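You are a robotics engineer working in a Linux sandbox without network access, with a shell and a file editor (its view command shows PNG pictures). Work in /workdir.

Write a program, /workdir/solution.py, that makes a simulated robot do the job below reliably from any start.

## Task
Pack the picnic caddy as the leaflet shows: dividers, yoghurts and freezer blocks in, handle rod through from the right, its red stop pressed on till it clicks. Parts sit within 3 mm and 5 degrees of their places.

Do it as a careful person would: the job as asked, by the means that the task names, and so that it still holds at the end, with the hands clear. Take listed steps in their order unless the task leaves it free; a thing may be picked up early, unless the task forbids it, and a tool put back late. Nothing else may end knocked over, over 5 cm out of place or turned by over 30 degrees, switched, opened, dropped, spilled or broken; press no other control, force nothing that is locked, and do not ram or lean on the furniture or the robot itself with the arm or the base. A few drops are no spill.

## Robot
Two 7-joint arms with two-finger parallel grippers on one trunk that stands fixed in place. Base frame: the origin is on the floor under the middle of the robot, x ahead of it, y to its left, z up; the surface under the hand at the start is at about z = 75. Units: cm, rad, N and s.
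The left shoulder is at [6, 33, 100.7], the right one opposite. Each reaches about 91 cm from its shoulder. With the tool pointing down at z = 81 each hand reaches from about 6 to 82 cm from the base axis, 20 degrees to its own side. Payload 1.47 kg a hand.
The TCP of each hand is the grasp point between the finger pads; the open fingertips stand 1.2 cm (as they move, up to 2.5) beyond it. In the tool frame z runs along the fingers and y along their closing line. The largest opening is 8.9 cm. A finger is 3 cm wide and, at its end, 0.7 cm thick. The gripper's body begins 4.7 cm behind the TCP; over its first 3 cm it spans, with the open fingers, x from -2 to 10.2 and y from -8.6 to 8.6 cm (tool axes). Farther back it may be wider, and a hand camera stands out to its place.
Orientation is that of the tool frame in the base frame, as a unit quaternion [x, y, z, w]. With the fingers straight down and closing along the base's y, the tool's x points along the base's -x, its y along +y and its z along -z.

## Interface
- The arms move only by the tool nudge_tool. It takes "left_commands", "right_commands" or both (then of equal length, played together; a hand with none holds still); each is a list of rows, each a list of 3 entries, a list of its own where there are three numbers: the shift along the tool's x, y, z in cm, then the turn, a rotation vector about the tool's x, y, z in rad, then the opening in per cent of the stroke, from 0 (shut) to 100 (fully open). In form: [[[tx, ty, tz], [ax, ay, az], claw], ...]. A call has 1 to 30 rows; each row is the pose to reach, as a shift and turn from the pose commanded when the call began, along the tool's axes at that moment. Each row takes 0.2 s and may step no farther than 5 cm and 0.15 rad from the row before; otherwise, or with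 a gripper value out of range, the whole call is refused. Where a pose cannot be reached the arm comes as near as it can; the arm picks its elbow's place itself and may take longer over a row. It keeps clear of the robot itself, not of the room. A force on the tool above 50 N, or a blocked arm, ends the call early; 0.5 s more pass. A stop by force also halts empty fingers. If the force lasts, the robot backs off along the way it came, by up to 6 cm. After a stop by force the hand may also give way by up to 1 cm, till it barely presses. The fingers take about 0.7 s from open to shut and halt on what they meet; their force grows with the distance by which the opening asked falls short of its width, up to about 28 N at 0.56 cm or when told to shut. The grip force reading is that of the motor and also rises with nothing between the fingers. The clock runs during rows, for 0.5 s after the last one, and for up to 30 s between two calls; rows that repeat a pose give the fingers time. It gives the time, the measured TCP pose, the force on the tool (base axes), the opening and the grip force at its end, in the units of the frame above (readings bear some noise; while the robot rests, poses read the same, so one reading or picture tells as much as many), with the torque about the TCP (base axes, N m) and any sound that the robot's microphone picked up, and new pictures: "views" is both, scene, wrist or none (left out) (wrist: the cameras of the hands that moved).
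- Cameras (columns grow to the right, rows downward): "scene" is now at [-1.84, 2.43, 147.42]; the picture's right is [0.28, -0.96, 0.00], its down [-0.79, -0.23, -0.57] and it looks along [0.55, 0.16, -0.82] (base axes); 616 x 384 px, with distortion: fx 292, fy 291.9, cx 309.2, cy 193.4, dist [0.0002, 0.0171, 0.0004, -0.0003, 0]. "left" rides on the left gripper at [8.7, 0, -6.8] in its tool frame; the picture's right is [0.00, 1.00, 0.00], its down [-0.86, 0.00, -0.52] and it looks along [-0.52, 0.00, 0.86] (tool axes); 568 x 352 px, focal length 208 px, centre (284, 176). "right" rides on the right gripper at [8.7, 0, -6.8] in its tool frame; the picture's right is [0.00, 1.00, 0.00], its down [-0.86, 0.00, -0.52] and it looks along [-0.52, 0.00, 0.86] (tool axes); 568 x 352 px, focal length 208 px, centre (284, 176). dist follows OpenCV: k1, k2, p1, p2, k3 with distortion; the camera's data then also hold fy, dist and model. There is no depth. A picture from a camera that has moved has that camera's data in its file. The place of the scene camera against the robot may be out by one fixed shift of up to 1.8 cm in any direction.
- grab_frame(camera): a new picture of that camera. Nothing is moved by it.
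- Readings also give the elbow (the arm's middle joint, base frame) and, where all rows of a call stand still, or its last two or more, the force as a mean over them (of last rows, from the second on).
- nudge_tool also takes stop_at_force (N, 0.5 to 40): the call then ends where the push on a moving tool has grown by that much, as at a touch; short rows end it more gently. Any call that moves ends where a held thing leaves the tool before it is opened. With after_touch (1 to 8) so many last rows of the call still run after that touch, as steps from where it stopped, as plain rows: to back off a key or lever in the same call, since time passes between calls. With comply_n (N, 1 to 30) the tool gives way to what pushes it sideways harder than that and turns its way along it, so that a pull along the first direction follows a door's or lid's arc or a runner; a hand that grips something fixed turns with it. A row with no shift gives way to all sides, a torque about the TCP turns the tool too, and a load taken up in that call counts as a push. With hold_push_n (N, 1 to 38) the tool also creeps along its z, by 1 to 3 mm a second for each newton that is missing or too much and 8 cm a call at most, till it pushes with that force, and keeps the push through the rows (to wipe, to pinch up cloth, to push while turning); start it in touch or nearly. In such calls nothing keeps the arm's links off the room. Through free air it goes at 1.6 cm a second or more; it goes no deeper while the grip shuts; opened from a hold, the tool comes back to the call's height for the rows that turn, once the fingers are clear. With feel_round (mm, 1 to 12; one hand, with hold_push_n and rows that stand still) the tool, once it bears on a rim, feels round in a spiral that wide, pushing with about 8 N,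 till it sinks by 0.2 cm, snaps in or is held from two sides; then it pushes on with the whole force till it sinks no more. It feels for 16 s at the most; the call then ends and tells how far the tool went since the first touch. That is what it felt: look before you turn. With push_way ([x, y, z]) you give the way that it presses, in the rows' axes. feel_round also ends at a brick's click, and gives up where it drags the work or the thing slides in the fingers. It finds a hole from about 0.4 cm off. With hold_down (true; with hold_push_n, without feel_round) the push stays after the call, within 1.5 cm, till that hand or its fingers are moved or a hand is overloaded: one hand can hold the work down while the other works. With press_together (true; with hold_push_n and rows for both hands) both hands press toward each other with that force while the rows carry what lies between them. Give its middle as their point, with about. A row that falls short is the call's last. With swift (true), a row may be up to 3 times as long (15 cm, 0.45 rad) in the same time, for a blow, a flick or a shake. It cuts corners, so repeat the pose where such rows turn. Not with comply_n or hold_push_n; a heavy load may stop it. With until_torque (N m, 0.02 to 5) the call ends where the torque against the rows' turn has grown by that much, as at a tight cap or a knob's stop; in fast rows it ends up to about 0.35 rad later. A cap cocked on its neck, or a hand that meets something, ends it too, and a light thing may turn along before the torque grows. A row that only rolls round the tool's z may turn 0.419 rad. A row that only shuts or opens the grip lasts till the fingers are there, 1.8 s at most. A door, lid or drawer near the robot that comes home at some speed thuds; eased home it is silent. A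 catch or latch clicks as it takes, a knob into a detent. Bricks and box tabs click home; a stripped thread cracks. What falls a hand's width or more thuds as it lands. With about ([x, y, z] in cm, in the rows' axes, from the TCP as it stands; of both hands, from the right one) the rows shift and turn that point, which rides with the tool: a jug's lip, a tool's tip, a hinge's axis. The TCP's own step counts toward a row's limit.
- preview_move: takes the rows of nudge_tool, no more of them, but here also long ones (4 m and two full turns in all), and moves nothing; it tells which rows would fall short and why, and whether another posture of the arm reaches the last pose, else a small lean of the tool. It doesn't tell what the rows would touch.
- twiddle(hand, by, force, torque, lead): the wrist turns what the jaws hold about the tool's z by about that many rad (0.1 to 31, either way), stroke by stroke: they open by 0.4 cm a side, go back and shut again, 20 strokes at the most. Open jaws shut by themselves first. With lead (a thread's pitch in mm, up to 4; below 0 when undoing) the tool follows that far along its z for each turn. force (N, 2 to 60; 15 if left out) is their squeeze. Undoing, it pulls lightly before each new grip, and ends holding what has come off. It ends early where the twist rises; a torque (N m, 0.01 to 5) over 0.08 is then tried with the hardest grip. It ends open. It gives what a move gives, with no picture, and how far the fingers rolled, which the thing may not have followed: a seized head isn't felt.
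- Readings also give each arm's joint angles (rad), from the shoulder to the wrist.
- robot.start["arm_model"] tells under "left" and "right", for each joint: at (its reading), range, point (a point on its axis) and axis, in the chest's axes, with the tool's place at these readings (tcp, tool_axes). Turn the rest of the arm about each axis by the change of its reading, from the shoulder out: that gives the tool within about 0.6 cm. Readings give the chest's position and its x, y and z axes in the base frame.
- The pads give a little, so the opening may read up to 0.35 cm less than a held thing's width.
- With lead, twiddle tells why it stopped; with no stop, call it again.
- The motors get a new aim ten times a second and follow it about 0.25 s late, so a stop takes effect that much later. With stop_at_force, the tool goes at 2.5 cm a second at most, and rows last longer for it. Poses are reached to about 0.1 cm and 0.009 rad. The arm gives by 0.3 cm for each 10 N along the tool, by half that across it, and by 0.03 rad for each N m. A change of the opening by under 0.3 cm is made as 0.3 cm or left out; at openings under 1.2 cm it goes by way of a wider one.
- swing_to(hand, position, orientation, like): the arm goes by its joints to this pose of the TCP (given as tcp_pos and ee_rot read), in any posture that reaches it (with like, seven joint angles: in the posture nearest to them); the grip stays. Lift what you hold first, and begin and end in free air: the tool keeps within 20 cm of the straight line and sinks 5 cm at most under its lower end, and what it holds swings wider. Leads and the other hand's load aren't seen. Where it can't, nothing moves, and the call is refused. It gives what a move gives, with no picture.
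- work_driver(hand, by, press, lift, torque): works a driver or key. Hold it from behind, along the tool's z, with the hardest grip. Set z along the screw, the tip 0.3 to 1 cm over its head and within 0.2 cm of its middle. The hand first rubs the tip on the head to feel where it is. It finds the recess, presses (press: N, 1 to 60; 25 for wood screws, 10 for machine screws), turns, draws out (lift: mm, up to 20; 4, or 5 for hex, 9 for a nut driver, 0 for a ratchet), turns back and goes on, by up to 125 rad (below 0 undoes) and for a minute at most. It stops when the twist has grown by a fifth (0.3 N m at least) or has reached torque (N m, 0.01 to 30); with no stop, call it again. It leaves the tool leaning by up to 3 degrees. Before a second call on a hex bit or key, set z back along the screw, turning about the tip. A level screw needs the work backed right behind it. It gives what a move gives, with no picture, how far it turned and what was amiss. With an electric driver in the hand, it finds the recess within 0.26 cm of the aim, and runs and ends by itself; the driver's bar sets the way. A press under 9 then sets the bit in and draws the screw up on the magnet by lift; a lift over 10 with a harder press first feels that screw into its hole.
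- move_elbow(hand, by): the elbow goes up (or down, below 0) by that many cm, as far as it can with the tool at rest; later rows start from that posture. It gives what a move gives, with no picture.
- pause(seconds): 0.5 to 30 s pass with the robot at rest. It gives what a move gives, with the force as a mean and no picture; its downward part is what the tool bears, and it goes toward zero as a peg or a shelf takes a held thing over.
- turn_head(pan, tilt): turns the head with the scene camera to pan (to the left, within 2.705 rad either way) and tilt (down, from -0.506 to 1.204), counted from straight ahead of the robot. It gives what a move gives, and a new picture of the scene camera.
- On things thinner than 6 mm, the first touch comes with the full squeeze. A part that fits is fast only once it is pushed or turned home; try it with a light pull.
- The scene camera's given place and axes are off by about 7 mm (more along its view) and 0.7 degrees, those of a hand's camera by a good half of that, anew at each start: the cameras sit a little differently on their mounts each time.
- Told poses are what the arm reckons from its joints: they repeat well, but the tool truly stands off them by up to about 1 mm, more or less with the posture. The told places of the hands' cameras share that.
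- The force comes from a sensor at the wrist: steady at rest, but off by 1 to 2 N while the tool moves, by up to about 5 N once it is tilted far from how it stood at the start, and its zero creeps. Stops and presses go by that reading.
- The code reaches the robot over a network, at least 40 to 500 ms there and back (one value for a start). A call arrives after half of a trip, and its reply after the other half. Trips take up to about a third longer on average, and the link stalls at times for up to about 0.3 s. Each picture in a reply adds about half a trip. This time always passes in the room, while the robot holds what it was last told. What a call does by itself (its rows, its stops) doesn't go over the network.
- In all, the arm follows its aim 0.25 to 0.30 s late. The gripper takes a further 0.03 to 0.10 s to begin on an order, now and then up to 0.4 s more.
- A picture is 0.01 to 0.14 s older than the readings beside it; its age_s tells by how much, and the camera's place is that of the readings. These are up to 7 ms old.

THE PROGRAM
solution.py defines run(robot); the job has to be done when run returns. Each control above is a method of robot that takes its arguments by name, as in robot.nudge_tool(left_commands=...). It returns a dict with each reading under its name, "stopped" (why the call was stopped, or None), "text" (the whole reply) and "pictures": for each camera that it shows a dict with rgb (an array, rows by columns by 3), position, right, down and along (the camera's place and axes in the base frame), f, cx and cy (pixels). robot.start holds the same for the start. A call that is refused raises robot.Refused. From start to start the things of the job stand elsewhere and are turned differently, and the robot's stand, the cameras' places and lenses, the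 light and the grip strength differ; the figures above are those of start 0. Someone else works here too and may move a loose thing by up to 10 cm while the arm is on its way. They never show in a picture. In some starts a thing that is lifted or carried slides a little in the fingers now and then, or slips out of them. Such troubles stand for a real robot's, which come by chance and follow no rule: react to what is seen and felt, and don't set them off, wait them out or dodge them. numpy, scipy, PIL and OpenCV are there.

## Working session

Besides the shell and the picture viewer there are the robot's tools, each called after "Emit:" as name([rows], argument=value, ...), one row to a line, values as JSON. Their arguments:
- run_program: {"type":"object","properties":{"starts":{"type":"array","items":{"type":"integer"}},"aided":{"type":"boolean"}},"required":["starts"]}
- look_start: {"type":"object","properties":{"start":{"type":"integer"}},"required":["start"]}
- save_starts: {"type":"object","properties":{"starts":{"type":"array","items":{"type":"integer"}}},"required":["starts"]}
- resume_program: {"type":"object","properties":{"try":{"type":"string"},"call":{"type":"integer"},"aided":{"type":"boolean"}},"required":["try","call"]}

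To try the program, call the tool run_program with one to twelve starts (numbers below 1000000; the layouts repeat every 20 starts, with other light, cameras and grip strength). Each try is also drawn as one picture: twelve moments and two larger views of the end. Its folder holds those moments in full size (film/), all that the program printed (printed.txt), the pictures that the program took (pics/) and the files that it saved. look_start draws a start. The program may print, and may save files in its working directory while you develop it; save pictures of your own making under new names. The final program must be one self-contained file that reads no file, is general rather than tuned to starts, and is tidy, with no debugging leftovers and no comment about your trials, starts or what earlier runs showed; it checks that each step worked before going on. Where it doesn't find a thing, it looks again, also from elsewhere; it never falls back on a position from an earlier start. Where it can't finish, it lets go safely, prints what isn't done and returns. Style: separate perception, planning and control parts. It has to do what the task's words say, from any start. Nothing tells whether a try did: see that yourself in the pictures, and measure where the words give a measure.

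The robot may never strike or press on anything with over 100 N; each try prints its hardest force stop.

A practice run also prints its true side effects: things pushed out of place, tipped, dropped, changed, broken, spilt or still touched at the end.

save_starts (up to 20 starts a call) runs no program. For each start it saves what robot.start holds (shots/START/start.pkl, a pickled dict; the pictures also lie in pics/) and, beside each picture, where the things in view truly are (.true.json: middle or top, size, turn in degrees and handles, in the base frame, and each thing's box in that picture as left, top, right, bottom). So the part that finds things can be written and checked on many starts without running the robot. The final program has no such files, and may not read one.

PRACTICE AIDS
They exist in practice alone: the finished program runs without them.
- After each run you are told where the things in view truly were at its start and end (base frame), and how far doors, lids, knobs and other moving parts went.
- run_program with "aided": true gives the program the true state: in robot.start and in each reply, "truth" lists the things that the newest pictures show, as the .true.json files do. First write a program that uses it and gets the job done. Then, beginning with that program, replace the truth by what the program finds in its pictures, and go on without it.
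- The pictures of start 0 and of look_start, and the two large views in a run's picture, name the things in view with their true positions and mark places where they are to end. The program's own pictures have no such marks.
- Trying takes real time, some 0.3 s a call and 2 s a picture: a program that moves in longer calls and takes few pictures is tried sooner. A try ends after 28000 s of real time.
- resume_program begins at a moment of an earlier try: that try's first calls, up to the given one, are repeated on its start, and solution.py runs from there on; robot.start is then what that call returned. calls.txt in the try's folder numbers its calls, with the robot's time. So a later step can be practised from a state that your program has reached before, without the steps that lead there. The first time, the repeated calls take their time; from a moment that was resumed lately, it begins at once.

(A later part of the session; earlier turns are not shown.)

```bash
cd /workdir && cat src/e_plan.py; cat src/b_kit.py | head -90
```

```text
# ======================================================================================
# Planning: reach, clearance and paths
# ======================================================================================

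SHOULDERS = {'left': np.array([6, 33, 100.7]), 'right': np.array([6, -33, 100.7])}
SIDES = {'left': 1, 'right': -1}
OTHER = {'left': 'right', 'right': 'left'}
UPPER_ARM, FOREARM, FOREARM_BEND, WRIST_OFFSET, WRIST_LENGTH = 29.8, 35.1, 0.222, 7.6, 24.7
EASY_STRETCH, LONGEST_STRETCH = 58.0, 63.3
TABLE_HALF_LENGTH = 62
TOOL_DOWN = pose(matrix=np.diag([-1.0, 1, -1]))


def pointing(position, yaw, pitch=0.0):
    """A tool pose that points down; its camera looks toward yaw, raised by pitch."""
    return shift(*position) @ turn(Z, yaw) @ turn(Y, -pitch) @ TOOL_DOWN


def lean_and_yaw(tool):
    lean = unit(np.cross(-Z, tool[:3, 2])) * np.radians(angle_between(-Z, tool[:3, 2]))
    return lean, yaw_of(rotation(-lean) @ (tool @ TOOL_DOWN)[:3, :3])


def posture(hand, tool):
    """The wrist, the elbow and the last joint's angle, with the elbow on top."""
    along, shoulder = tool[:3, 2], SHOULDERS[hand]
    wrist = flange = tool[:3, 3] - WRIST_LENGTH * along - shoulder
    for _ in range(4):
        span, normal = np.linalg.norm(wrist), unit(np.cross(Z, wrist))
        cosine = (span ** 2 + FOREARM ** 2 - UPPER_ARM ** 2) / (2 * span * FOREARM)
        from_elbow = rotation(normal * np.arccos(np.clip(cosine, -1, 1))) @ unit(wrist)
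        hinge = np.cross(rotation(normal * FOREARM_BEND) @ from_elbow, along)
        hinge = unit(np.sign(hinge @ normal) * hinge + 0.3 * (normal - (normal @ along) * along))
        wrist = flange - WRIST_OFFSET * np.cross(along, hinge)
    roll = SIDES[hand] * np.degrees(np.arctan2(hinge @ tool[:3, 0], -hinge @ tool[:3, 1]))
    return shoulder + wrist, shoulder + wrist - FOREARM * from_elbow, float(roll)


def stretch(hand, tool):
    return float(np.linalg.norm(posture(hand, tool)[0] - SHOULDERS[hand]))


def strain(hand, tool):
    """0 where the arm holds this pose with ease, 1 at the limit of what it should be asked."""
    wrist, _, roll = posture(hand, tool)
    span, overhang = np.linalg.norm(wrist - SHOULDERS[hand]), np.linalg.norm((wrist - SHOULDERS[hand])[:2])
    return max(0.0, (span - EASY_STRETCH) / (LONGEST_STRETCH - EASY_STRETCH), (26 - span) / 10, (14 - overhang) / 10,
               (abs(roll) - 125) / 35)


def bearing(hand, spot):
    return heading(spot - SHOULDERS[hand])


def nearer_hand(spot):
    return min(HANDS, key=lambda hand: np.linalg.norm(spot - SHOULDERS[hand]))


def within_reach(hand, tool):
    """The pose, drawn in toward the shoulder as far as the arm needs."""
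    inward = unit((SHOULDERS[hand] - tool[:3, 3]) * [1, 1, 0])
    options = [moved(tool, way * inward) for way in range(0, 40, 2)]
    return next((option for option in options if strain(hand, option) < 0.75), tool)


def raised(hand, tool, most):
    """The pose, raised by as much as the arm reaches, up to a limit."""
    options = [moved(tool, rise * Z) for rise in np.arange(most, 0, -2)]
    return next((option for option in options if stretch(hand, option) < LONGEST_STRETCH - 1.5), tool)


def parking_pose(table, hand, aside):
    """A pose over a hand's own side; where the table ends, it goes back toward the robot instead."""
    x, y, _ = table.trays[HANDS.index(hand)].pose[:3, 3]
    spot = np.array([np.clip(x, 40, 48), SIDES[hand] * max(abs(y) + 8, 35 + aside), TABLE_TOP + 29])
    beyond = max(0.0, abs(apply(inverse(table.frame), spot)[0]) - TABLE_HALF_LENGTH)
    spot -= [min(beyond, 10), SIDES[hand] * beyond, 0]
    return pointing(spot, bearing(hand, spot) + SIDES[hand] * 120)


def limbs(hand, tool, opening, elbow=None):
    """Balls, as rows of x, y, z and radius, that enclose a gripper and its forearm."""
    wrist, planned_elbow, _ = posture(hand, tool)
    elbow = planned_elbow if elbow is None else elbow
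    balls = [(8.5, 0, -7.7, 2.9), (4.5, 0, -10, 2), (-1, 0, -10, 5), (0, 0, -17, 5), (0, 0, -WRIST_LENGTH, 5.5)]
    for side in (-1, 1):
        balls += [(0, side * (opening / 2 + 0.3), 0.5, 2.2), (0, side * (2.6 + 0.33 * opening), -5.5, 3.2)]
    balls = np.array(balls)
    balls[:, :3] = apply(tool, balls[:, :3])
    return np.vstack([balls, np.c_[np.linspace(wrist, elbow, 6), np.full(6, 6.0)]])


def as_balls(points):
    return np.c_[points, np.zeros(len(points))]


def gap_between(balls, others):
    distances = np.linalg.norm(balls[:, None, :3] - others[:, :3], axis=2)
    return float((distances - balls[:, 3:] - others[:, 3]).min())


def extent(hand, tools, opening, bodies):
    """Points in the tool frame of a gripper and of whatever it holds."""
    held = [apply(inverse(tools[hand]) @ body.at(tools), body.shape.skeleton)
            for body in bodies if holder(body) == hand]
    return np.vstack([gripper_shape(round(opening, 1)).skeleton, *held])


def separation(a, b, relative, limit):
    """The gap between two shapes, counted up to a limit; relative is the first one's pose in the other's frame."""
    least = limit
    for shape, other, transform in ((a, b, relative), (b, a, inverse(relative))):
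        points = apply(transform, shape.skeleton)
        points = points[((points > other.low - limit) & (points < other.high + limit)).all(1)]
        if len(points):
            least = min(least, float(other.depth(points).min()))
    return least


def clearance(shape, frame, obstacles, limit=1.5):
    """The gap between a shape at a pose and some resting bodies, counted up to a limit."""
    return min(separation(shape, body.shape, inverse(body.at()) @ frame, limit) for body in obstacles)


def upward(tool):
    """The most nearly upward direction in which the pads can slide off what lies between them."""
    return unit(Z - tool[2, 1] * tool[:3, 1])


def room_for(tool, opening, obstacles):
    """The gripper's least gap from the obstacles and the table, on its way down to a pose.

    Open fingers go the last of the way along their pads, and shut ones along their length.
    """
    shape, out = gripper_shape(round(opening, 1)), upward(tool) if opening else -tool[:3, 2]
    offsets = [rise * out for rise in (0, 1.5)] + [3.5 * out + rise * Z for rise in (0, 2.5, 5.5, 8.5, 12)]
    above_table = apply(tool, shape.skeleton)[:, 2].min() - TABLE_TOP
    return min(above_table, *(clearance(shape, moved(tool, offset), obstacles) for offset in offsets))


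class Skyline:
    """The height that a hand and its load have to keep over each spot of the table."""

    CELL, CORNER, SIZE = 0.5, np.array([-20.0, -110.0]), (280, 440)
    SIDEWAYS, ABOVE = 2.0, 1.8
    LEAST = TABLE_TOP + 10.3  # a yoghurt may have been put anywhere

    def __init__(self, obstacles):
        solids = [apply(body.at(), corners) for body in obstacles for corners in body.shape.corners]
        heights = np.zeros(self.SIZE, 'f4')
        for corners in sorted(solids, key=lambda corners: corners[:, 2].max()):
            outline = cv2.convexHull(self.cells(corners)[:, ::-1].astype(np.int32))
            cv2.fillConvexPoly(heights, outline, float(corners[:, 2].max()))
        width = 2 * round(self.SIDEWAYS / self.CELL) + 1
        disc = cv2.getStructuringElement(cv2.MORPH_ELLIPSE, (width, width))
        self.heights = np.maximum(cv2.dilate(heights, disc), self.LEAST) + self.ABOVE

    def cells(self, points):
        cells = np.round((np.asarray(points)[..., :2] - self.CORNER) / self.CELL).astype(int)
        return np.clip(cells, 0, np.array(self.SIZE) - 1)

    def over(self, frame, points):
        """A frame, raised by as much as some points in it need to be clear."""
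        points = apply(frame, points)
        return moved(frame, max(0.0, (self.heights[tuple(self.cells(points).T)] - points[:, 2]).max()) * Z)


def line(start, goal, step, turning=None):
    """Poses from one to another; turning is roughly the change of yaw, if it isn't the least."""
    (lean0, yaw0), (lean1, yaw1) = lean_and_yaw(start), lean_and_yaw(goal)
    sweep = wrap(yaw1 - yaw0) if turning is None else turning + wrap(yaw1 - yaw0 - turning)
    way = goal[:3, 3] - start[:3, 3]
    count = max(np.linalg.norm(way) / step, (np.radians(abs(sweep)) + np.linalg.norm(lean1 - lean0)) / 0.135)
    return [pose(start[:3, 3] + t * way, rotation(lean0 + t * (lean1 - lean0))) @ turn(Z, yaw0 + t * sweep) @ TOOL_DOWN
            for t in np.linspace(0, 1, max(1, int(np.ceil(count))) + 1)[1:]]


def flight(start, goal, turning, points, skyline, bulge, step=4.0):
    """Poses from start to goal: straight up, across above the skyline, and straight down.

    The way across is bent by the bulge.
    """
    across = [start] + line(start, goal, 2.0, turning)
    across = [moved(frame, bulge * np.sin(phase)) for frame, phase in zip(across, np.linspace(0, np.pi, len(across)))]
    heights = np.array([skyline.over(frame, points)[2, 3] for frame in across])
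    for _ in heights:
        heights[1:-1] = np.maximum(heights[1:-1], np.maximum(heights[2:], heights[:-2]) - 2.0)
    heights = np.minimum(np.maximum.accumulate(heights), np.maximum.accumulate(heights[::-1])[::-1])
    across = [moved(frame, (height - frame[2, 3]) * Z) for frame, height in zip(across, heights)]
    corners = [across[0], across[0], *across[1:], across[-1], goal]
    poses = [start]
    for corner in corners:
        poses += line(poses[-1], corner, step)
    return thinned(poses, step)


def thinned(poses, step):
    """Drop poses that the rows can skip; a repeated pose stays, as a rest at a corner."""
    result = [poses[0]]
    for here, after in zip(poses[1:], poses[2:]):
        distance, angle = gap(result[-1], after)
        if distance > step + 0.2 or angle > 7.8 or min(gap(here, after)[0], gap(here, result[-1])[0]) < 1e-6:
            result.append(here)
    return result[1:] + [poses[-1]]


def outlooks(eye, target):
    """Tool poses, each with a cost, whose camera sits near the eye and has the target below the fingers."""
    ahead = np.array([-np.sin(0.42), 0, np.cos(0.42)])
    for swing, scale, rise in product((0, 12, -12, 30, -30), (1, 1.25, 0.8), (0, 5)):
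        sight = apply(turn(Z, swing), target - eye) * scale - rise * Z
        for twist in (0, 20, -20, 40, -40, 60, -60):
            tool = pointing((0, 0, 0), heading(sight) + twist,
                            angle_between(-Z, sight) - np.degrees(0.42))
            aim = tool[:3, :3] @ ahead
            tool = turn(unit(np.cross(aim, sight)), max(0.0, angle_between(aim, sight) - 15)) @ tool
            cost = abs(twist) / 100 + abs(swing) / 60 + abs(scale - 1) + rise / 25
            yield cost, moved(tool, target - sight - apply(tool, CAMERA_PLACE))

# ======================================================================================
# The kit and the gripper
# ======================================================================================
# The caddy's frame lies on the table under its middle: x to the right and y to the back,
# for someone who faces its label. Every part's frame lies in the part's middle.

CADDY_HALF_LENGTH, CADDY_HALF_WIDTH = 12.14, 6.24
GABLE_INSIDE, WALL_INSIDE, LINER = 11.49, 5.75, 0.3
WALL_TOP, FLOOR_TOP = 5.48, 0.7
GROOVE_WIDTH, GROOVES = 0.6, (-5.68, 0.0, 5.68)
HOLE_HEIGHT, HOLE_RADIUS, CADDY_HEIGHT = 14.04, 0.74, 15.8
DIVIDER_HEIGHT, DIVIDER_THICKNESS = 4.8, 0.5
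ROD_TIP, ROD_SHOULDER, ROD_NECK, ROD_END = -13.5, -12.4, 12.1, 13.5
CAP_FOOT, CAP_WIDTH = 3.97, 1.76
TABLE_TOP, TRAY_FLOOR, TRAY_RIM, ROD_CRADLE = 75.0, 0.4, 1.2, 0.48


def caddy_shape():
    half, wide, slot = CADDY_HALF_LENGTH, CADDY_HALF_WIDTH, GROOVE_WIDTH / 2
    ear = [(1.72, 11.0)] + [(1.72 * c, CADDY_HEIGHT - 1.72 * (1 - s)) for c, s, _ in ring(1, 0, 24)[:7]]
    roof = [(wide, 0), (wide, 5.83), (1.7, 12.28)]
    corners = [box((-half, half), (-wide, wide), (0, FLOOR_TOP))]
    holes = []
    stops = [-GABLE_INSIDE - slot, *GROOVES, GABLE_INSIDE + slot]
    for s in (-1, 1):
        faces = (s * GABLE_INSIDE, s * half)
        for outline in (roof, ear):
            corners.append([(x, t * y, z) for x in faces for y, z in outline for t in (-1, 1)])
        holes += [(HOLE_RADIUS, shift(x, 0, HOLE_HEIGHT) @ turn(Y, 90)) for x in faces]
        corners.append(box((-half, half), (s * WALL_INSIDE, s * wide), (0, WALL_TOP)))
        for a, b in zip(stops, stops[1:]):
            corners.append(box((a + slot, b - slot), (s * (WALL_INSIDE - LINER), s * WALL_INSIDE),
                               (0, WALL_TOP)))
        for t in (-1, 1):
            corners.append(box((s * (GABLE_INSIDE - LINER), s * GABLE_INSIDE),
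                               (t * slot, t * WALL_INSIDE), (0, WALL_TOP)))
    return Shape(corners, 0.5, holes)


def divider_shape(length, slots, side):
    """A plate along x, with slots from its middle to its upper (side 1) or lower edge."""
    faces, edge, slot = np.array([-0.5, 0.5]) * DIVIDER_THICKNESS, side * DIVIDER_HEIGHT / 2, 0.29
    stops = [-length / 2 - slot, *slots, length / 2 + slot]
    teeth = [box((a + slot, b - slot), faces, (0, edge)) for a, b in zip(stops, stops[1:])]
    return Shape([box((-length / 2, length / 2), faces, (0, -edge))] + teeth, 0.3)


def tray_shape():
    outline = [(15 - 1.2 * (1 - c), 10.5 - 1.2 * (1 - s)) for c, s, _ in ring(1, 0, 12)[:4]]
    floor = [(i * x, j * y, z) for x, y in outline for i in (-1, 1) for j in (-1, 1) for z in (0, TRAY_FLOOR)]
    rims = [box((-14, 14), (s * 10.1, s * 10.5), (0, TRAY_RIM)) for s in (-1, 1)]
    rims += [box((s * 14.6, s * 15), (-9.5, 9.5), (0, TRAY_RIM)) for s in (-1, 1)]
    return Shape([floor] + rims, 1.0)


def clips_shape():
    """What holds the dividers and the rod on the left tray."""
    clips = [(x, 3.2, 0.65) for x in (-11.1, -3.7, 3.7, 11.1)] + [(x, -1.8, 0.65) for x in (-11.1, -3.7)]
    clips += [(x, y, half) for x in (-8.4, 8.4) for y, half in ((8.0, 0.65), (-7.2, 1.15))]
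    return Shape([box((x - 0.7, x + 0.7), (y - half, y + half), (0, 2.0)) for x, y, half in clips], 0.7)


def backdrop_shape():
    """The room kept for the leaflet, which leans back, and for the crockery and whatever else stands beside it."""
    slabs = [[(x, y, z) for x in (-18, 18) for z in (low, low + 7) for y in (22 + 0.42 * z, 45)]
             for low in range(0, 28, 7)]
    sides = [box((18 * s, 80 * s), (y, 45), (0, z)) for s in (-1, 1) for y, z in ((22, 18), (25.5, 28))]
    return Shape(slabs + sides + [box((-45, -31), (15, 45), (0, 9.5))], 20)


def yoghurt_shape(*radii):
    return turned_shape(list(zip(radii, (-4.9, -3.65, -1.65, -0.3, 1.5, 3.4, 4.9))), (0, 6), 0.4)


SHAPES = {
    'caddy': caddy_shape(),
    'tray': tray_shape(),
    'clips': clips_shape(),
    'backdrop': backdrop_shape(),
    'leeway': Shape([box((-CADDY_HALF_LENGTH - 8, CADDY_HALF_LENGTH + 8), (-10, 10), (0, CADDY_HEIGHT))], 20),
    'short divider': divider_shape(11.4, (0.0,), 1),
    'long divider': divider_shape(22.8, GROOVES, -1),
    'freezer block': Shape([blunt_box((-2.17, 2.17), (-2.17, 2.17), (-4.85, CAP_FOOT), 0.24),
                            np.vstack([ring(CAP_WIDTH / 2, z, 12) for z in (3.9, 4.85)])], 0.45),
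    'grape yoghurt': yoghurt_shape(1.69, 1.83, 2.21, 2.16, 2.28, 2.3, 2.35),
    'orange yoghurt': yoghurt_shape(1.7, 1.85, 2.24, 2.18, 2.33, 2.39, 2.36),
    'rod': turned_shape([(0.3, ROD_TIP), (0.41, ROD_TIP + 0.12), (0.41, ROD_SHOULDER), (0.55, ROD_SHOULDER),
                         (0.675, ROD_SHOULDER + 0.13), (0.675, ROD_NECK), (1.125, ROD_NECK),
                         (1.125, ROD_END - 0.35), (0.8, ROD_END)], (0, 1, 4, 6, 7, 8), 0.3),
```

```bash
cd /workdir && cat src/e_ways.py
```

```text
# ======================================================================================
# Planning: grips
# ======================================================================================

Way = namedtuple('Way', 'hand part grip opening')
Nudge = namedtuple('Nudge', 'hand tool stroke by_the_top')
AWKWARD, TOO_HARD = 5.0, 10.0
LEAST_OPENING = 1.25
SLANTS = (-12, 12, -24, 24)
ELBOW_ROOM = 37


def spins(kind):
    """The turns about its upright that leave a part the same."""
    return range(0, 360, 180 if 'divider' in kind else 90 if kind == 'freezer block' else 10)


def all_round(kind, options):
    return [(cost, turn(Z, yaw) @ grip) for cost, grip in options for yaw in spins(kind)]


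def top_grips(kind, pitches):
    """Tool poses in the frame of a divider, yoghurt or block that take it by its top, as it goes in.

    Each has a cost, which is higher where it is shallow, off the middle or slanted.
    """
    if 'divider' in kind:
        heights = (0, -0.7), (0.6, 0.5), (2.0, 1.3)
        offsets = [(0, 0), (1, -2.2), (1, 2.2), (2, -3.5), (2, 3.5)] if 'short' in kind else [(0, -2.84), (0, 2.84)]
    elif kind == 'freezer block':
        heights, offsets = ((0, 1.0), (0.6, 2.0), (0.9, 2.7)), [(0, 0)]
    else:
        heights, offsets = ((0, 1.8), (0.4, 2.6), (0.9, 3.5)), [(0, 0), (0.2, -0.6), (0.2, 0.6)]
    back = shift(z=1 - fingertip(WIDTHS[kind]))
    grips = [(shallow + aside + abs(pitch) / 30, pointing((offset, 0, height + 1), 0, pitch) @ back)
             for pitch, (shallow, height), (aside, offset) in product(pitches, heights, offsets)]
    if kind == 'freezer block' and 0 in pitches:
        grips.append((3.0, pointing((0, 0, CAP_FOOT + 0.2 + fingertip(CAP_WIDTH)), 0)))
    return grips


def across_divider(kind):
    """Frames between the fingertips, with z toward the wrist, that have a divider by its edges; each has a cost.

    The last ones take just an end that sticks out of the caddy.
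    """
    stations = zip((0, 0.4, 0.6, 0.7), (3.9, 2.0, 1.0, 0) if 'short' in kind else (2.84, 8.5, 6.0, 0))
    slants = [(0, tilt) for tilt in range(-36, 37, 12)] + [(pitch, 0) for pitch in (-55, -30, 30, 55)]
    ends = zip((0.8, 1.4), SHAPES[kind].high[0] + np.array([-0.6, 0.5]))
    for (aside, x), (pitch, tilt) in [*product(stations, slants), *product(ends, [(0, 0), (30, 0), (55, 0)])]:
        dip = DIVIDER_HEIGHT / 2 * np.sin(np.radians(abs(tilt)))
        dip += max(0.0, x + 1 - SHAPES[kind].high[0]) * np.sin(np.radians(pitch))
        for side, (shallow, depth) in product((-1, 1), ((0, 1.2), (0.4, 0.6), (1.6, 0.15))):
            frame = shift(side * x) @ turn(X, 90 + tilt) @ turn(Y, side * pitch) @ shift(z=-depth - dip)
            yield shallow + aside + abs(pitch) / 50 + abs(tilt) / 25, frame


@lru_cache(None)
def side_grips(kind):
    """Grips, with their costs, for a fallen part: they leave its top to the other hand, or let the stop be tipped."""
    if 'divider' in kind:
        frames = [(1, shift(side * (SHAPES[kind].high[0] - inset), 0, 1.2) @ turn(Y, side * 50) @ shift(z=-0.8))
                  for side, inset in product((-1, 1), (0.6, 1.5))] + list(across_divider(kind))
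    elif kind == 'stop':
        frames = [(1, turn(Y, pitch) @ shift(z=-0.25)) for pitch in (0, 25, 65, 90, 115)]
        frames += [(0, shift(-0.18, 0, -0.33) @ turn(Y, 128))]
    else:
        frames = [(shallow + abs(z + 0.8) / 3 + abs(pitch - 90) / 100, shift(z=z) @ turn(Y, pitch) @ shift(z=-depth))
                  for z, pitch, (shallow, depth) in product((-0.8, -2.2, 1.0), (90, 115, 140), ((0, 1.5), (0.5, 0.7)))]
    frames = [(cost + 1, frame @ TOOL_DOWN @ turn(Z, roll)) for cost, frame in frames for roll in (0, 180)]
    grips = [(cost, frame @ shift(z=-fingertip(width(kind, frame)))) for cost, frame in frames]
    return [(cost, grip) for cost, grip in grips if 'divider' not in kind
            or separation(gripper_shape(round(width(kind, grip) + 1, 1)), SHAPES[kind], grip, 0.2) > 0.1]


def rod_grip(hand, along, depth=1.2, pitch=0):
    fingertips = turn(Y, -90) @ pointing((along, 0, 0), 180 * (hand == 'right'), pitch)
    return fingertips @ shift(z=depth - fingertip(WIDTHS['rod']))


def rod_grips(hand, stations):
    """Grips on the rod at stations along it, the first of them the best; the wrist may lean to its own side."""
    return [(0.3 * index + cost, rod_grip(hand, along, depth, pitch)) for index, along in enumerate(stations)
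            for cost, depth, pitch in ((0, 1.2, 0), (0.8, 0.55, 0), (0.5, 0.8, 16))]


def working_grips(kind):
    """For each hand, the grips with which the rod can be threaded or handed on, or the stop be put on.

    Those leave the stop's open end free: slanted for one that stands, square for one that lies.
    """
    if kind == 'rod':
        return {'right': rod_grips('right', (5.5, 7.5, 10, 4)),
                'left': [(cost + 0.3, grip) for cost, grip in rod_grips('left', (-4.5, -6.5, -9, -3))]}
    square = pointing((fingertip(WIDTHS['stop']) - 0.85, 0, 0.9), 0, -90)
    return {'left': all_round('stop', [(0, pointing((0.74, 0, 2.4), 0, -45)), (1, square)])}


def any_grips(kind):
    """For each hand, the grips that will do to lift a part."""
    if kind == 'rod':
        return {hand: rod_grips(hand, (0.5, -3, 4)) for hand in HANDS}
    grips = side_grips(kind) + top_grips(kind, () if kind == 'stop' else (0, -24, 24))
    return dict.fromkeys(HANDS, all_round(kind, grips))


def width(kind, grip):
    """How wide a part is between the pads; a divider may be taken across its edges, and a block by its cap."""
    if 'divider' in kind and abs(grip[2, 1]) > 0.5:
        return np.abs(grip[1:3, 1]) @ (DIVIDER_THICKNESS, DIVIDER_HEIGHT)
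    by_the_cap = kind == 'freezer block' and apply(grip, fingertip(CAP_WIDTH) * Z)[2] > CAP_FOOT
    return CAP_WIDTH if by_the_cap else WIDTHS[kind]


def release_opening(kind, grip):
    return max(LEAST_OPENING, width(kind, grip) + 0.45)


def overreach(way, tools, out):
    """How far the fingers of a grip lie beyond the part's near side, seen from a direction."""
    pads = apply(way.grip, np.vstack(gripper_corners(way.opening)[:2]))
    points = way.part.shape.skeleton
    points = points[np.abs(apply(inverse(way.grip), points)[:, 0]) < 4]
    out = out @ way.part.at(tools)[:3, :3]
    return float((points @ out).max() - (pads @ out).min())


def effort(hand, tool, rise):
    """The cost of reaching a pose and the one that far above it; the other arm's side costs extra."""
    most = max(strain(hand, tool), strain(hand, moved(tool, rise * Z)))
    return most + TOO_HARD * (most > 1) + max(0.0, -SIDES[hand] * tool[1, 3] - 10) / 40


def tightness(room):
    return 2 * max(0.0, 0.6 - room) + 4 * (room < 0) + 6 * (room < -0.3) + 2 * TOO_HARD * (room < -0.6)


def failures(table, tool):
    """How often about this tool pose has been tried in vain."""
    return sum(gap(tool, failed)[0] < 1.2 and np.abs((tool * failed)[:3, :3].sum(0)).min() > 0.97
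               for failed in table.failed_poses)


def approach(table, part, grip):
    """The cost of the room round a grip, and the opening to come down with.

    Nothing else may get between the fingers. A grip costs more if it has failed, or if the camera won't see the part.
    """
    tool, shut, options = part.at() @ grip, width(part.kind, grip), []
    obstacles = table.obstacles(part)
    for cost, margin in ((0, 1.7), (0.3, 1.0), (0.6, 0.6)):
        opening = max(LEAST_OPENING, shut + margin)
        options.append((cost + tightness(room_for(tool, opening, obstacles)), opening))
        if options[-1][0] < cost + 0.3:
            break
    cost, opening = min(options)
    if part.carrier and shut > WIDTHS[part.kind]:
        cost += tightness(clearance(gripper_shape(round(shut, 1)), tool, obstacles)) / 2
    others = [other for other in obstacles if other in table.parts and other.carrier is None]
    trapped = others and clearance(gripper_shape(round(shut, 1)), tool, others) < -0.1
    back = inverse(table.caddy.pose)
    unseen = table.caddy.shape.blocks(apply(back @ moved(tool, 4 * Z), CAMERA_PLACE),
                                      apply(back @ part.at(), filling(part.shape, 30))).mean() > 0.7
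    return cost + 2 * TOO_HARD * bool(trapped) + 2 * (failures(table, tool) + unseen), opening


def delivery_effort(table, hand, kind, end):
    """The cost of reaching a pose at the caddy; it is best seen with the camera over the caddy's middle."""
    outward = (end - table.caddy.pose)[:3, 3] * [1, 1, 0]
    by_a_gable = kind == 'long divider' or abs(outward @ table.caddy.pose[:3, 0]) > 7
    return effort(hand, end, 17 if by_a_gable else 12) + 0.1 * (1 + unit(outward) @ end[:3, 0])


def plan_pick(table, parts, targets, pitches=(0,)):
    """The cost of the best way to take one of the parts to one of the target poses, and that way."""
    kind, options = parts[0].kind, []
    for hand in HANDS:
        for cost, grip in all_round(kind, top_grips(kind, pitches)):
            picks = sorted((effort(hand, part.at() @ grip, 10), index) for index, part in enumerate(parts))
            options += [(cost + delivery_effort(table, hand, kind, target @ grip), picks, hand, grip, target)
                        for target in targets]
    least, best = np.inf, None
    for cost, picks, hand, grip, target in sorted(options, key=lambda option: option[0] + option[1][0][0]):
        if cost + picks[0][0] >= least:
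            break
        cost += tightness(room_for(target @ grip, release_opening(kind, grip), table.obstacles(*parts)))
        for pick, index in picks:
            if cost + pick < least:
                more, opening = approach(table, parts[index], grip)
                if cost + pick + more < least:
                    least, best = cost + pick + more, Way(hand, parts[index], grip, opening)
    if least > 1.6 and pitches == (0,):
        return min((least, best), plan_pick(table, parts, targets, SLANTS), key=lambda option: option[0])
    return least, best


def cheapest(options, surcharge):
    """The least total of some (cost, option) pairs, and that option; a surcharge is worked out only as needed."""
    least, best = np.inf, None
    for cost, option in sorted(options, key=lambda pair: pair[0])[:800]:
        if cost >= least:
            break
        total = cost + surcharge(option)
        if total < least:
            least, best = total, option
    return least, best


def plan_lift(table, parts, choices):
    """The cost of the best way to take up one of the parts however it lies, and that way.

    choices maps each hand to the grips that it may use.
    """
    options = []
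    for part, hand in product(parts, choices):
        for cost, grip in choices[hand]:
            tool = part.at() @ grip
            if tool[2, 2] < -0.6:
                slant = abs(tool[2, 0]) * (part.kind != 'stop') + 3 * abs(tool[2, 1])
                options.append((cost + slant + effort(hand, tool, 12), (hand, part, grip)))
    cost, best = cheapest(options, lambda option: approach(table, *option[1:])[0])
    return cost, best and Way(*best, approach(table, *best[1:])[1])


def giving_grips(table, part, place):
    """For each hand, the grips on a part that it will pass on; they cost more if the other can hardly put it in."""
    choices = {}
    for hand, grips in any_grips(part.kind).items():
        onward = min(plan_delivery(table, OTHER[hand], part, place, grip)[0] for _, grip in top_grips(part.kind, (0,)))
        choices[hand] = [(cost + min(onward, 3) / 2, grip) for cost, grip in grips]
    return choices


def plan_fetch(table, parts, place):
    """The cost of the best way to take up one of the parts for a place in the caddy, and that way.

    Parts that have strayed into the caddy go first, and fallen ones last, when there is more room round them.
    """
    def rank(part):
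        return part.carrier is None, part.at()[2, 2] < 0.97, floor_under(part.at(), table.trays)

    kind, plans = parts[0].kind, []
    for level in sorted(set(map(rank, parts))):
        group = [part for part in parts if rank(part) == level]
        if not level[1]:
            targets = [table.caddy.pose @ place @ turn(Z, yaw) for yaw in ((0, 180) if 'divider' in kind else (0,))]
            plans.append(plan_pick(table, group, targets))
        if level[1] or 'divider' in kind and plans[-1][0] > AWKWARD:
            plans.append(plan_lift(table, group, giving_grips(table, group[0], place)))
        if plans[-1][0] < (AWKWARD if level[0] else TOO_HARD):
            break
    return min(plans, key=lambda plan: plan[0])


def plan_clearing(table, part):
    """The cost of the best way to lift one of a part's close neighbours, the nearest first, and that way.

    The rod and the stop, which need special grips, may be lifted themselves with any other.
    """
    plans = [(np.inf, None)]
    for other in table.parts:
        movable = part.kind in ('rod', 'stop') if other is part else not other.carrier
        room = max(0.0, clearance(part.shape, part.at(), [other], 2.5)) if movable else np.inf
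        if room < 2.5:
            cost, way = plan_lift(table, [other], any_grips(other.kind))
            plans.append((cost + 2 * room, way))
    return min(plans, key=lambda plan: plan[0])


def confinement(shape, frame, obstacles):
    """How closely a shape at a pose is hemmed in; 1 for each body that it touches."""
    return sum((1 - clearance(shape, frame, [body], 6) / 6) ** 2 for body in obstacles if body.kind != 'tray')


def strokes(table, part, rolls):
    """Level strokes that would bring a fallen part more into the open, the best first: with a cost, and its roll.

    What rolls under the fingers goes half as far as they do, and soon gets out from under them.
    """
    frame, obstacles, found = part.at(), table.obstacles(part), []
    across = np.cross(Z, frame[:3, 2]) * rolls
    for yaw, length in product(yaw_of(table.caddy.pose) + np.arange(0, 360, 45), (3, 5, 8, 11, 14, 20)):
        stroke = length * turn(Z, yaw)[:3, 0]
        rolled = stroke @ across / 2
        path = [moved(frame, share * (stroke - rolled * across)) for share in np.linspace(0, 1, 6)]
        gaps = [clearance(part.shape, moved(spot, 0.3 * Z), obstacles, 0) for spot in path]
        before, after = (confinement(part.shape, spot, obstacles) for spot in (path[0], path[-1]))
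        inboard = (inverse(table.frame) @ path[-1])[1, 3] > 4 - TABLE_FRONT
        if abs(rolled) < 2.7 and min(gaps) > gaps[0] - 0.15 and after < 0.8 * before and inboard:
            found.append((2 * after / before + length / 20, stroke, abs(rolled)))
    return sorted(found, key=lambda option: option[0])


def touches(spot, along):
    """Tool poses, each with a cost, whose shut fingers touch a spot from above, with their width along a direction."""
    for facing, (axis, slant) in product((0, 180), [(X, 0), *product((X, Y), (20, -20, 40, -40))]):
        tool = pointing((0, 0, 0), heading(along) + facing) @ turn(axis, slant)
        pads = apply(tool, np.vstack(gripper_corners(0)[:2]))
        yield abs(slant) / 40, moved(tool, spot - pads[pads[:, 2] < pads[:, 2].min() + 0.01].mean(0))


def nudges(table, part):
    """Costs, poses and strokes with which shut fingers draw a part by its top, or sweep it along from behind."""
    frame = part.at()
    plumb = frame[:3, 3] + np.outer(np.arange(0, 6, 0.1), Z)
    top = plumb[part.shape.depth(apply(inverse(frame), plumb)) < 0.1][-1]
    for cost, stroke, rolled in strokes(table, part, bool(part.shape.profile)):
        for slant, tool in touches(top - 0.4 * rolled * unit(stroke), stroke):
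            if not slant or rolled < 0.7 * part.shape.high[0]:
                yield cost + slant, tool, stroke, True
    foot = np.r_[frame[:2, 3], floor_under(frame, table.trays)]
    for cost, stroke, _ in strokes(table, part, False)[:3]:
        ahead, across = unit(stroke), np.cross(Z, unit(stroke))
        rear = (((apply(frame, part.shape.skeleton) - foot) @ ahead).min() - 2.0) * ahead
        for spot, aside in product((foot + 0.5 * Z, 0.3 * foot + 0.7 * top), range(-2, 3)):
            for slant, tool in touches(spot + rear + aside * across, across):
                bite = -clearance(gripper_shape(0), moved(tool, -rear), [part])
                if bite > 0.15:
                    yield cost + slant + 1 - bite + 0.4 * (spot - foot)[2], tool, stroke + 1.3 * ahead, False


def plan_nudge(table, part):
    """The cost of the best way to nudge a fallen part into the open, and that way."""
    def surcharge(nudge):
        room = room_for(nudge.tool, 0, table.obstacles(*[part] * nudge.by_the_top))
        for share in (0.25, 0.5, 0.75, 1) if room > -0.6 else ():
            room = min(room, room_for(moved(nudge.tool, share * nudge.stroke), 0, table.obstacles(part)))
        return tightness(room) + 2 * failures(table, nudge.tool)

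    if part.carrier or stands(part.at()) and part.kind != 'stop':
        return np.inf, None
    return cheapest([(cost + effort(hand, tool, 12), Nudge(hand, tool, *rest))
                     for (cost, tool, *rest), hand in product(nudges(table, part), HANDS)], surcharge)


def plan_delivery(table, hand, part, place, grip):
    """The cost of putting a part in its place with a grip, and that place, turned to suit the hand.

    A yoghurt or block is turned only if need be.
    """
    opening, obstacles = release_opening(part.kind, grip), table.obstacles(part)
    places = [(0.7 * (yaw > 0 and 'divider' not in part.kind), place @ turn(Z, yaw)) for yaw in spins(part.kind)]
    options = [(cost + delivery_effort(table, hand, part.kind, table.caddy.pose @ place @ grip), place)
               for cost, place in places]
    return cheapest(options, lambda place: tightness(room_for(table.caddy.pose @ place @ grip, opening, obstacles)))


def meeting_point(table):
    """Where the hands pass things to each other: over the caddy, or nearer the robot's middle."""
    y = table.caddy.pose[1, 3]
    return apply(table.caddy.pose, (2 + y - np.clip(y, -15, 15), -4, 20))


def plan_handover(table, part, place):
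    """For a part that is held by its side: the cost, the pose to hold it out in, and the other hand's grip on its top.

    The hands lean apart equally, each to its own side.
    """
    giver, taker, held = part.carrier, OTHER[part.carrier], inverse(part.pose)
    giving, taking = round(width(part.kind, held) + 1.9, 1), round(WIDTHS[part.kind] + 1.9, 1)

    def meeting(grip):
        up, side = unit(-grip[:3, 2] - held[:3, 2]), SIDES[giver] * unit(grip[:3, 2] - held[:3, 2])
        attitude = pose(matrix=np.array([np.cross(side, up), side, up]))
        frames = {swing: shift(*meeting_point(table)) @ turn(Z, swing) @ attitude for swing in (0, -25, 25, -50, 50)}
        return min(((abs(swing) / 100 + effort(giver, frame @ held, 4) + effort(taker, frame @ grip, 4), frame)
                    for swing, frame in frames.items()), key=lambda option: option[0])

    def surcharge(grip):
        room = min(separation(gripper_shape(taking), gripper_shape(giving), part.pose @ grip @ shift(z=-back), 1.5)
                   for back in (0, 2, 4))
        cost, frame = meeting(grip)
        arms = gap_between(limbs(giver, frame @ held, giving), limbs(taker, frame @ grip @ shift(z=-6.5), taking))
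        return cost + tightness(room - 0.4) + tightness(arms - 1)

    options = [(cost + plan_delivery(table, taker, part, place, grip)[0], grip)
               for cost, grip in top_grips(part.kind, (0, *SLANTS))]
    cost, grip = cheapest(all_round(part.kind, options), surcharge)
    return cost, meeting(grip)[1], grip


def plan_setting_aside(table, part):
    """The cost and the pose of the best free spot for a held part that both hands reach.

    The part stands or lies on its side, as suits the grip. A spot on a tray, or far from the edge, is better.
    """
    hand, held, span = part.carrier, inverse(part.pose), table.half_gap - 4
    spots = [(0.3 - y / 8, table.frame @ shift(x, y)) for y in (-8, -5, -2, 2) for x in np.linspace(-span, span, 7)]
    spots += [(0, table.trays[1].pose @ shift(x, y, TRAY_FLOOR)) for x in (-11.4, -7.6, -3.8) for y in (-4.6, 0, 4.6)]
    spots += [(0, table.trays[0].pose @ shift(5.5, -2.2, TRAY_FLOOR))] * (part.kind == 'stop')
    stable = [np.eye(4)] + [turn(X, 90) @ turn(Z, yaw) for yaw in spins(part.kind)]
    attitude = at_rest(part.shape, min(stable, key=lambda frame: (frame @ held)[2, 2]))
    options = []
    for (cost, spot), yaw in product(spots, range(0, 360, 90)):
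        frame = spot @ turn(Z, yaw) @ attitude
        onward = pointing(frame[:3, 3] + 4 * Z, bearing(OTHER[hand], frame[:3, 3]) + 180)
        cost += 0.5 * (yaw > 0) + effort(hand, frame @ held, 10) + effort(OTHER[hand], onward, 10) * stands(attitude)
        options.append((cost, frame))

    def surcharge(frame):
        cost = (tightness(clearance(part.shape, frame, table.obstacles(*table.trays), 3.0) - 2.0)
                + tightness(clearance(part.shape, moved(frame, 0.1 * Z), table.trays) * 6)
                + tightness(room_for(frame @ held, release_opening(part.kind, held), table.obstacles()) + 0.5))
        if cost < TOO_HARD and part.kind in ('rod', 'stop'):
            cost += plan_lift(table, [Body(part.kind, frame)], working_grips(part.kind))[0] / 2
        return cost

    return cheapest(options, surcharge)


def probing(kind):
    """Slight changes of a divider's aim, the least first: along it, and across it at either end."""
    def size(offset):
        along, a, b = offset
        return 1.2 * abs(along) + max(abs(a), abs(b)) + abs(a - b) / 2

    offsets = sorted(product((0, -0.07, 0.07), repeat=3), key=size)
    return [flat(along, (a + b) / 2, 0, np.degrees((b - a) / (2 * SHAPES[kind].high[0]))) for along, a, b in offsets]


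def square_place(table):
    """Where the caddy is best worked on: label to the robot, clear of the trays and the leaflet, not too near."""
    x, y = (inverse(table.frame) @ table.caddy.pose)[:2, 3]
    slack = max(0.0, table.half_gap - CADDY_HALF_LENGTH - 2.5)
    return table.frame @ shift(np.clip(x, -slack, slack), max(np.clip(y, 3, 5), ELBOW_ROOM + 2.5 - table.frame[0, 3]))


def stands_square(table):
    here = inverse(table.frame) @ table.caddy.pose
    return (abs(yaw_of(here)) < 6 and abs(here[0, 3]) < table.half_gap - CADDY_HALF_LENGTH
            and -2 < here[1, 3] < 11.5 and table.caddy.pose[0, 3] > ELBOW_ROOM)


def plan_turn(table, goal, lift):
    """The best way to carry the caddy by a wall to a pose, and its poses on the way."""
    caddy, obstacles = table.caddy, table.obstacles(table.caddy, *table.trays)
    here, there = (inverse(table.frame) @ frame for frame in (caddy.pose, goal))
    least = wrap(yaw_of(there) - yaw_of(here))
    options = []
    for sweep in (least, least - np.sign(least) * 360):
        pivot = np.array([0, min(there[1, 3], 6.0)]) if abs(sweep) > 25 else there[:2, 3]
        stations = np.vstack([np.linspace([*here[:2, 3], 0], [*pivot, 0], 5),
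                              np.linspace([*pivot, 0], [*pivot, sweep], 2 + int(abs(sweep) / 5)),
                              np.linspace([*pivot, sweep], [*there[:2, 3], sweep], 5)])
        poses = [table.frame @ flat(x, y, lift, yaw_of(here) + yaw) for x, y, yaw in stations]
        cost = abs(sweep) / 360 + tightness(min(clearance(caddy.shape, frame, obstacles) for frame in poses[::2]))
        for hand in HANDS:
            for wall in (FRONT, BACK):
                for yaw in (0, 180):
                    grip = pointing((0, wall * (CADDY_HALF_WIDTH - WIDTHS['caddy'] / 2), WALL_TOP - 0.3), yaw)
                    reach = max(effort(hand, frame @ grip, 12) for frame in poses[::2])
                    options.append((cost + reach + 3 * bool(table.held_by(hand)), Way(hand, caddy, grip, 3.0), poses))
    return min(options, key=lambda option: option[0])
```

View /workdir/runs/067_start1064/film.png

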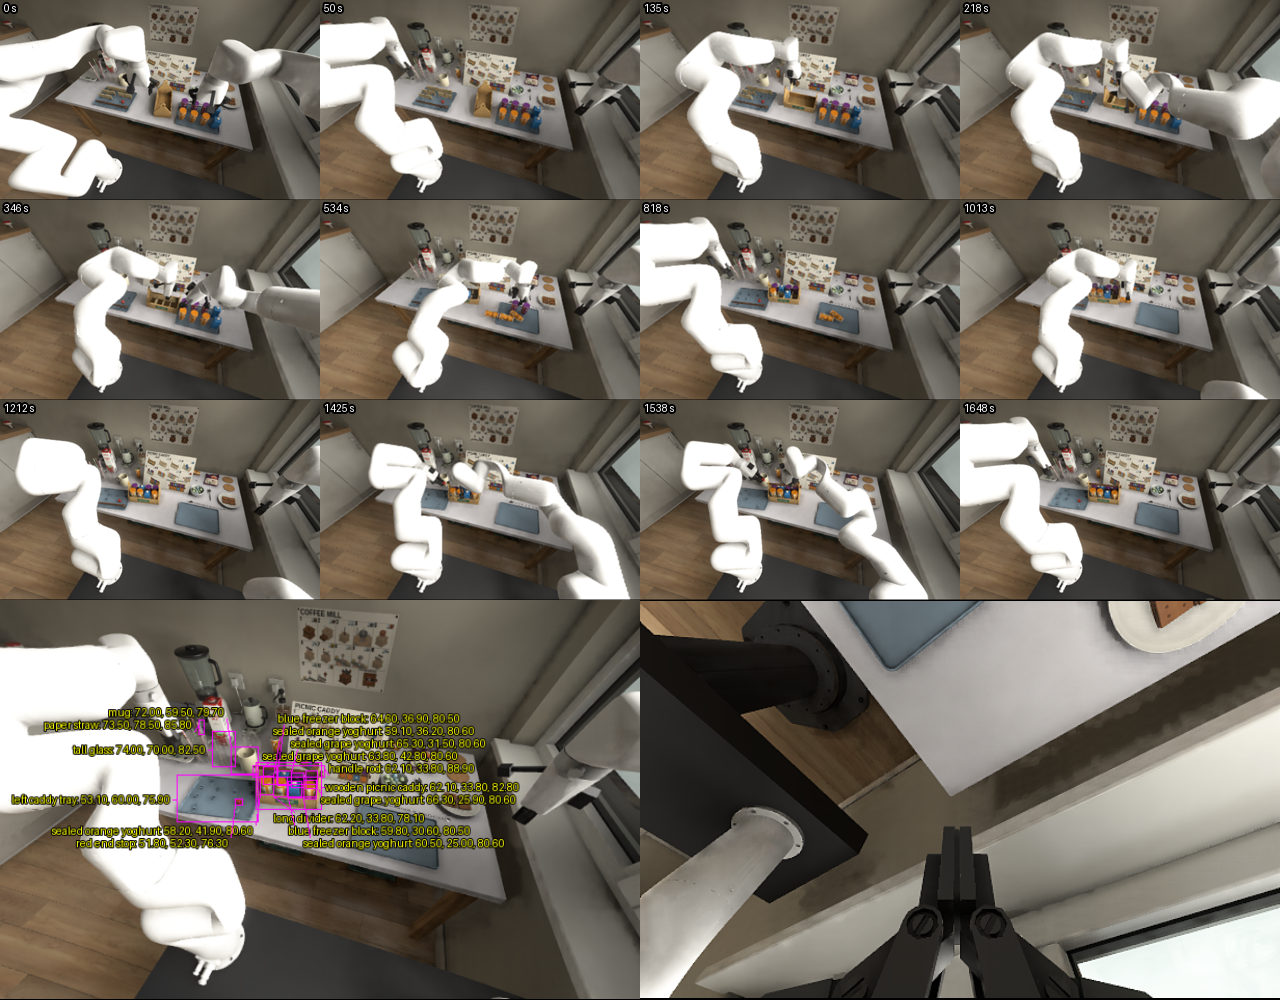

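```bash
cd /workdir && ls runs/067_start1064/film; ls runs/067_start1064/pics | grep scene | grep png | tr '\n' ' '; echo; ls runs/067_start1064/pics | wc -l; sed -n 90,170p src/b_kit.py; cat dev/t_any.py; cat dev/allmock.sh; cat dev/build.py
```

```text
00_0s.png
01_50s.png
02_135s.png
03_218s.png
04_346s.png
05_534s.png
06_818s.png
07_1013s.png
08_1212s.png
09_1425s.png
10_1538s.png
11_1648s.png
000_scene.png 001_scene.png 034_scene.png 055_scene.png 276_scene.png 396_scene.png 511_scene.png 542_scene.png 605_scene.png 679_scene.png 722_scene.png 738_scene.png 754_scene.png 770_scene.png 786_scene.png 802_scene.png 818_scene.png 834_scene.png 
526
                         (1.125, ROD_END - 0.35), (0.8, ROD_END)], (0, 1, 4, 6, 7, 8), 0.3),
    'stop': turned_shape([(1.15, -0.9), (1.15, 0.62), (0.87, 0.9)], (0, 1, 2), 0.2),
}

WIDTHS = {'caddy': 0.8, 'short divider': 0.5, 'long divider': 0.5, 'freezer block': 4.34,
          'grape yoghurt': 4.48, 'orange yoghurt': 4.65, 'rod': 1.35, 'stop': 2.3}
COUNTS = {'orange yoghurt': 3, 'grape yoghurt': 3, 'freezer block': 2, 'long divider': 1, 'short divider': 3,
          'rod': 1, 'stop': 1}

# What tells a part's top from its bottom: points on its slot, hole or cap, points beside that, and lines of sight.
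MARKS = {kind: ([box((-x, x), (0,), side * np.linspace(0.5, 2.0, 4)) for x in (0.03, 0.9)], (Y, -Y))
         for kind, side in (('short divider', 1), ('long divider', -1))}
MARKS['stop'] = [ring(0.2, -0.9, 8), ring(0.8, -0.9, 8)], (Z,)
MARKS['freezer block'] = [ring(0.4, CAP_FOOT, 8), ring(1.7, CAP_FOOT, 8)], (-Z,)


def cell(kind, column, row):
    return shift(5.68 * (column - 2.5), 2.84 * row, FLOOR_TOP - SHAPES[kind].low[2])


def rod_place(tip):
    """The rod's pose in line with the holes, with its tip at this x."""
    return shift(tip - ROD_TIP, 0, HOLE_HEIGHT) @ turn(Y, 90)


def stop_place(short):
    """The stop's pose in line with the threaded rod, this far short of home."""
    return shift(ROD_SHOULDER - 0.7 - short, 0, HOLE_HEIGHT - 0.065) @ turn(Y, -90)


BACK, FRONT = 1, -1
DIVIDERS = ([('short divider', flat(x, 0, FLOOR_TOP + DIVIDER_HEIGHT / 2, 90)) for x in GROOVES]
            + [('long divider', shift(z=FLOOR_TOP + DIVIDER_HEIGHT / 2))])
ITEMS = [(kind, cell(kind, column, row)) for kind, row, columns in (
    ('freezer block', BACK, (2,)), ('freezer block', FRONT, (3,)),
    ('grape yoghurt', BACK, (1, 3, 4)), ('orange yoghurt', FRONT, (1, 2, 4))) for column in columns]
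ROD_HOME, STOP_HOME = rod_place(CADDY_HALF_LENGTH - ROD_NECK + ROD_TIP), stop_place(0)
PLACES = DIVIDERS + ITEMS + [('rod', ROD_HOME), ('stop', STOP_HOME)]

FULL_OPENING = 8.89
PAD_HALF_WIDTH, PAD_THICKNESS, PAD_LENGTH = 1.5, 0.65, 3.8
PAD_MIDDLE = 1.6 * Z
CAMERA_PLACE = np.array([8.7, 0, -6.8])


def fingertip(opening):
    """How far the fingertips stand beyond the TCP; they swing on links."""
    return float(np.sqrt(5.5 ** 2 - (opening / 2 - 0.9) ** 2) - 2.95)


def gripper_corners(opening):
    """The gripper in its tool frame: the two pads first, the camera last."""
    half, tip = opening / 2, fingertip(opening)
    knuckle, knuckle_z = np.interp(opening, (0, 2.5, 5.2, 8.9), (5.1, 5.9, 6.9, 8.3)), -3.7 - 0.35 * opening
    pads, links = [], []
    for s in (-1, 1):
        pads.append(box((-PAD_HALF_WIDTH, PAD_HALF_WIDTH), (s * half, s * (half + PAD_THICKNESS)),
                        (tip - PAD_LENGTH, tip)))
        links.append(box((-0.85, 0.85), (s * (half + 0.3), s * (half + 1.3)), (tip - 4.5, tip - 1.0)))
        outline = [(half + 0.3, tip - 3.8), (half + 1.7, tip - 3.8), (knuckle, knuckle_z),
                   (4.5, -8.5), (1.5, -8.5), (0.9 + 0.3 * half, -4.7)]
        links.append([(x, s * y, z) for y, z in outline for x in (-1.3, 1.3)])
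    body = np.vstack([box((-2.3, 2.9), (-5, 5), (-4.7,)), box((-3.6, 3.6), (-5, 5), (-11, -16))])
    return pads + links + [body, box((-5.5, -2), (-2, 2), (-7.5, -12)), box((6.5, 10.2), (-2, 2), (-6.2, -9.5))]


WRIST = box((-4.5, 4.5), (-4.5, 4.5), (-16, -28))


@lru_cache(None)
def gripper_shape(opening):
    """The gripper with the wrist behind it."""
    return Shape(gripper_corners(opening) + [WRIST], 0.5)


def arm_solids(tool, opening, elbow, with_camera):
    """A gripper and the forearm that leads to it, in the tool frame."""
    forearm = np.vstack([joint + box(*[(-6, 6)] * 3) for joint in (-25 * Z, apply(inverse(tool), elbow))])
    return Solids(gripper_corners(opening)[:None if with_camera else -1] + [WRIST, forearm])


# ---- development: take the job up from any state with empty hands ----
_survey = Job.survey
def survey(self):
    P, T = self.pilot, self.table
    for h in HANDS:
        if P.openings[h] < 2: P.grip(h, 2.5)
    for h in HANDS:
        if P.tools[h][2, 3] < 98: P.go(h, moved(P.tools[h], (98 - P.tools[h][2, 3]) * Z))
    _survey(self)
    T.parts = [p for p in T.parts if p.carrier is None]
    hand = nearer_hand(T.caddy.pose[:3, 3])
    views = P.circle(hand, *[T.caddy.pose[:3, 3]] * 2)
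    seen = {(t['name'], tuple(np.round(t['centre']))): t for v in views for t in v.truth or []}
    for t in seen.values():
        for kind, place in PLACES:
            if any(n in t['name'] and k == kind for n, k in KINDS.items()) and np.linalg.norm(apply(T.caddy.pose, place[:3, 3]) - t['centre']) < 0.8 and not T.seated(kind, place, 4):
                T.parts.append(Body(kind, place, T.caddy))
    note('missing', T.missing())
    T.review(views, True)
    if T.missing(): self.recover()
Job.survey = survey
_all_steps = Job.steps
Job.steps = lambda s: [st for i, st in enumerate(_all_steps(s)) if i == 0 or i in eval(open('/workdir/dev/any.cfg').read())]
export OMP_NUM_THREADS=1 OPENBLAS_NUM_THREADS=1
cd /workdir; python dev/mock.py 0 1 2 3 4 5 6 7 8 9 > /tmp/mock_a.txt 2>&1 & python dev/mock.py 10 11 12 13 14 15 16 17 18 19 > /tmp/mock_b.txt 2>&1; wait; cat /tmp/mock_a.txt /tmp/mock_b.txt
import sys,glob
parts=[open(f).read() for f in sorted(glob.glob('/workdir/src/*.py'))]
parts+=[open('/workdir/dev/'+f).read() for f in sys.argv[1:]]
s=''.join(parts); compile(s,'solution.py','exec'); open('/workdir/solution.py','w').write(s); print(len(s.splitlines()),'lines')
```

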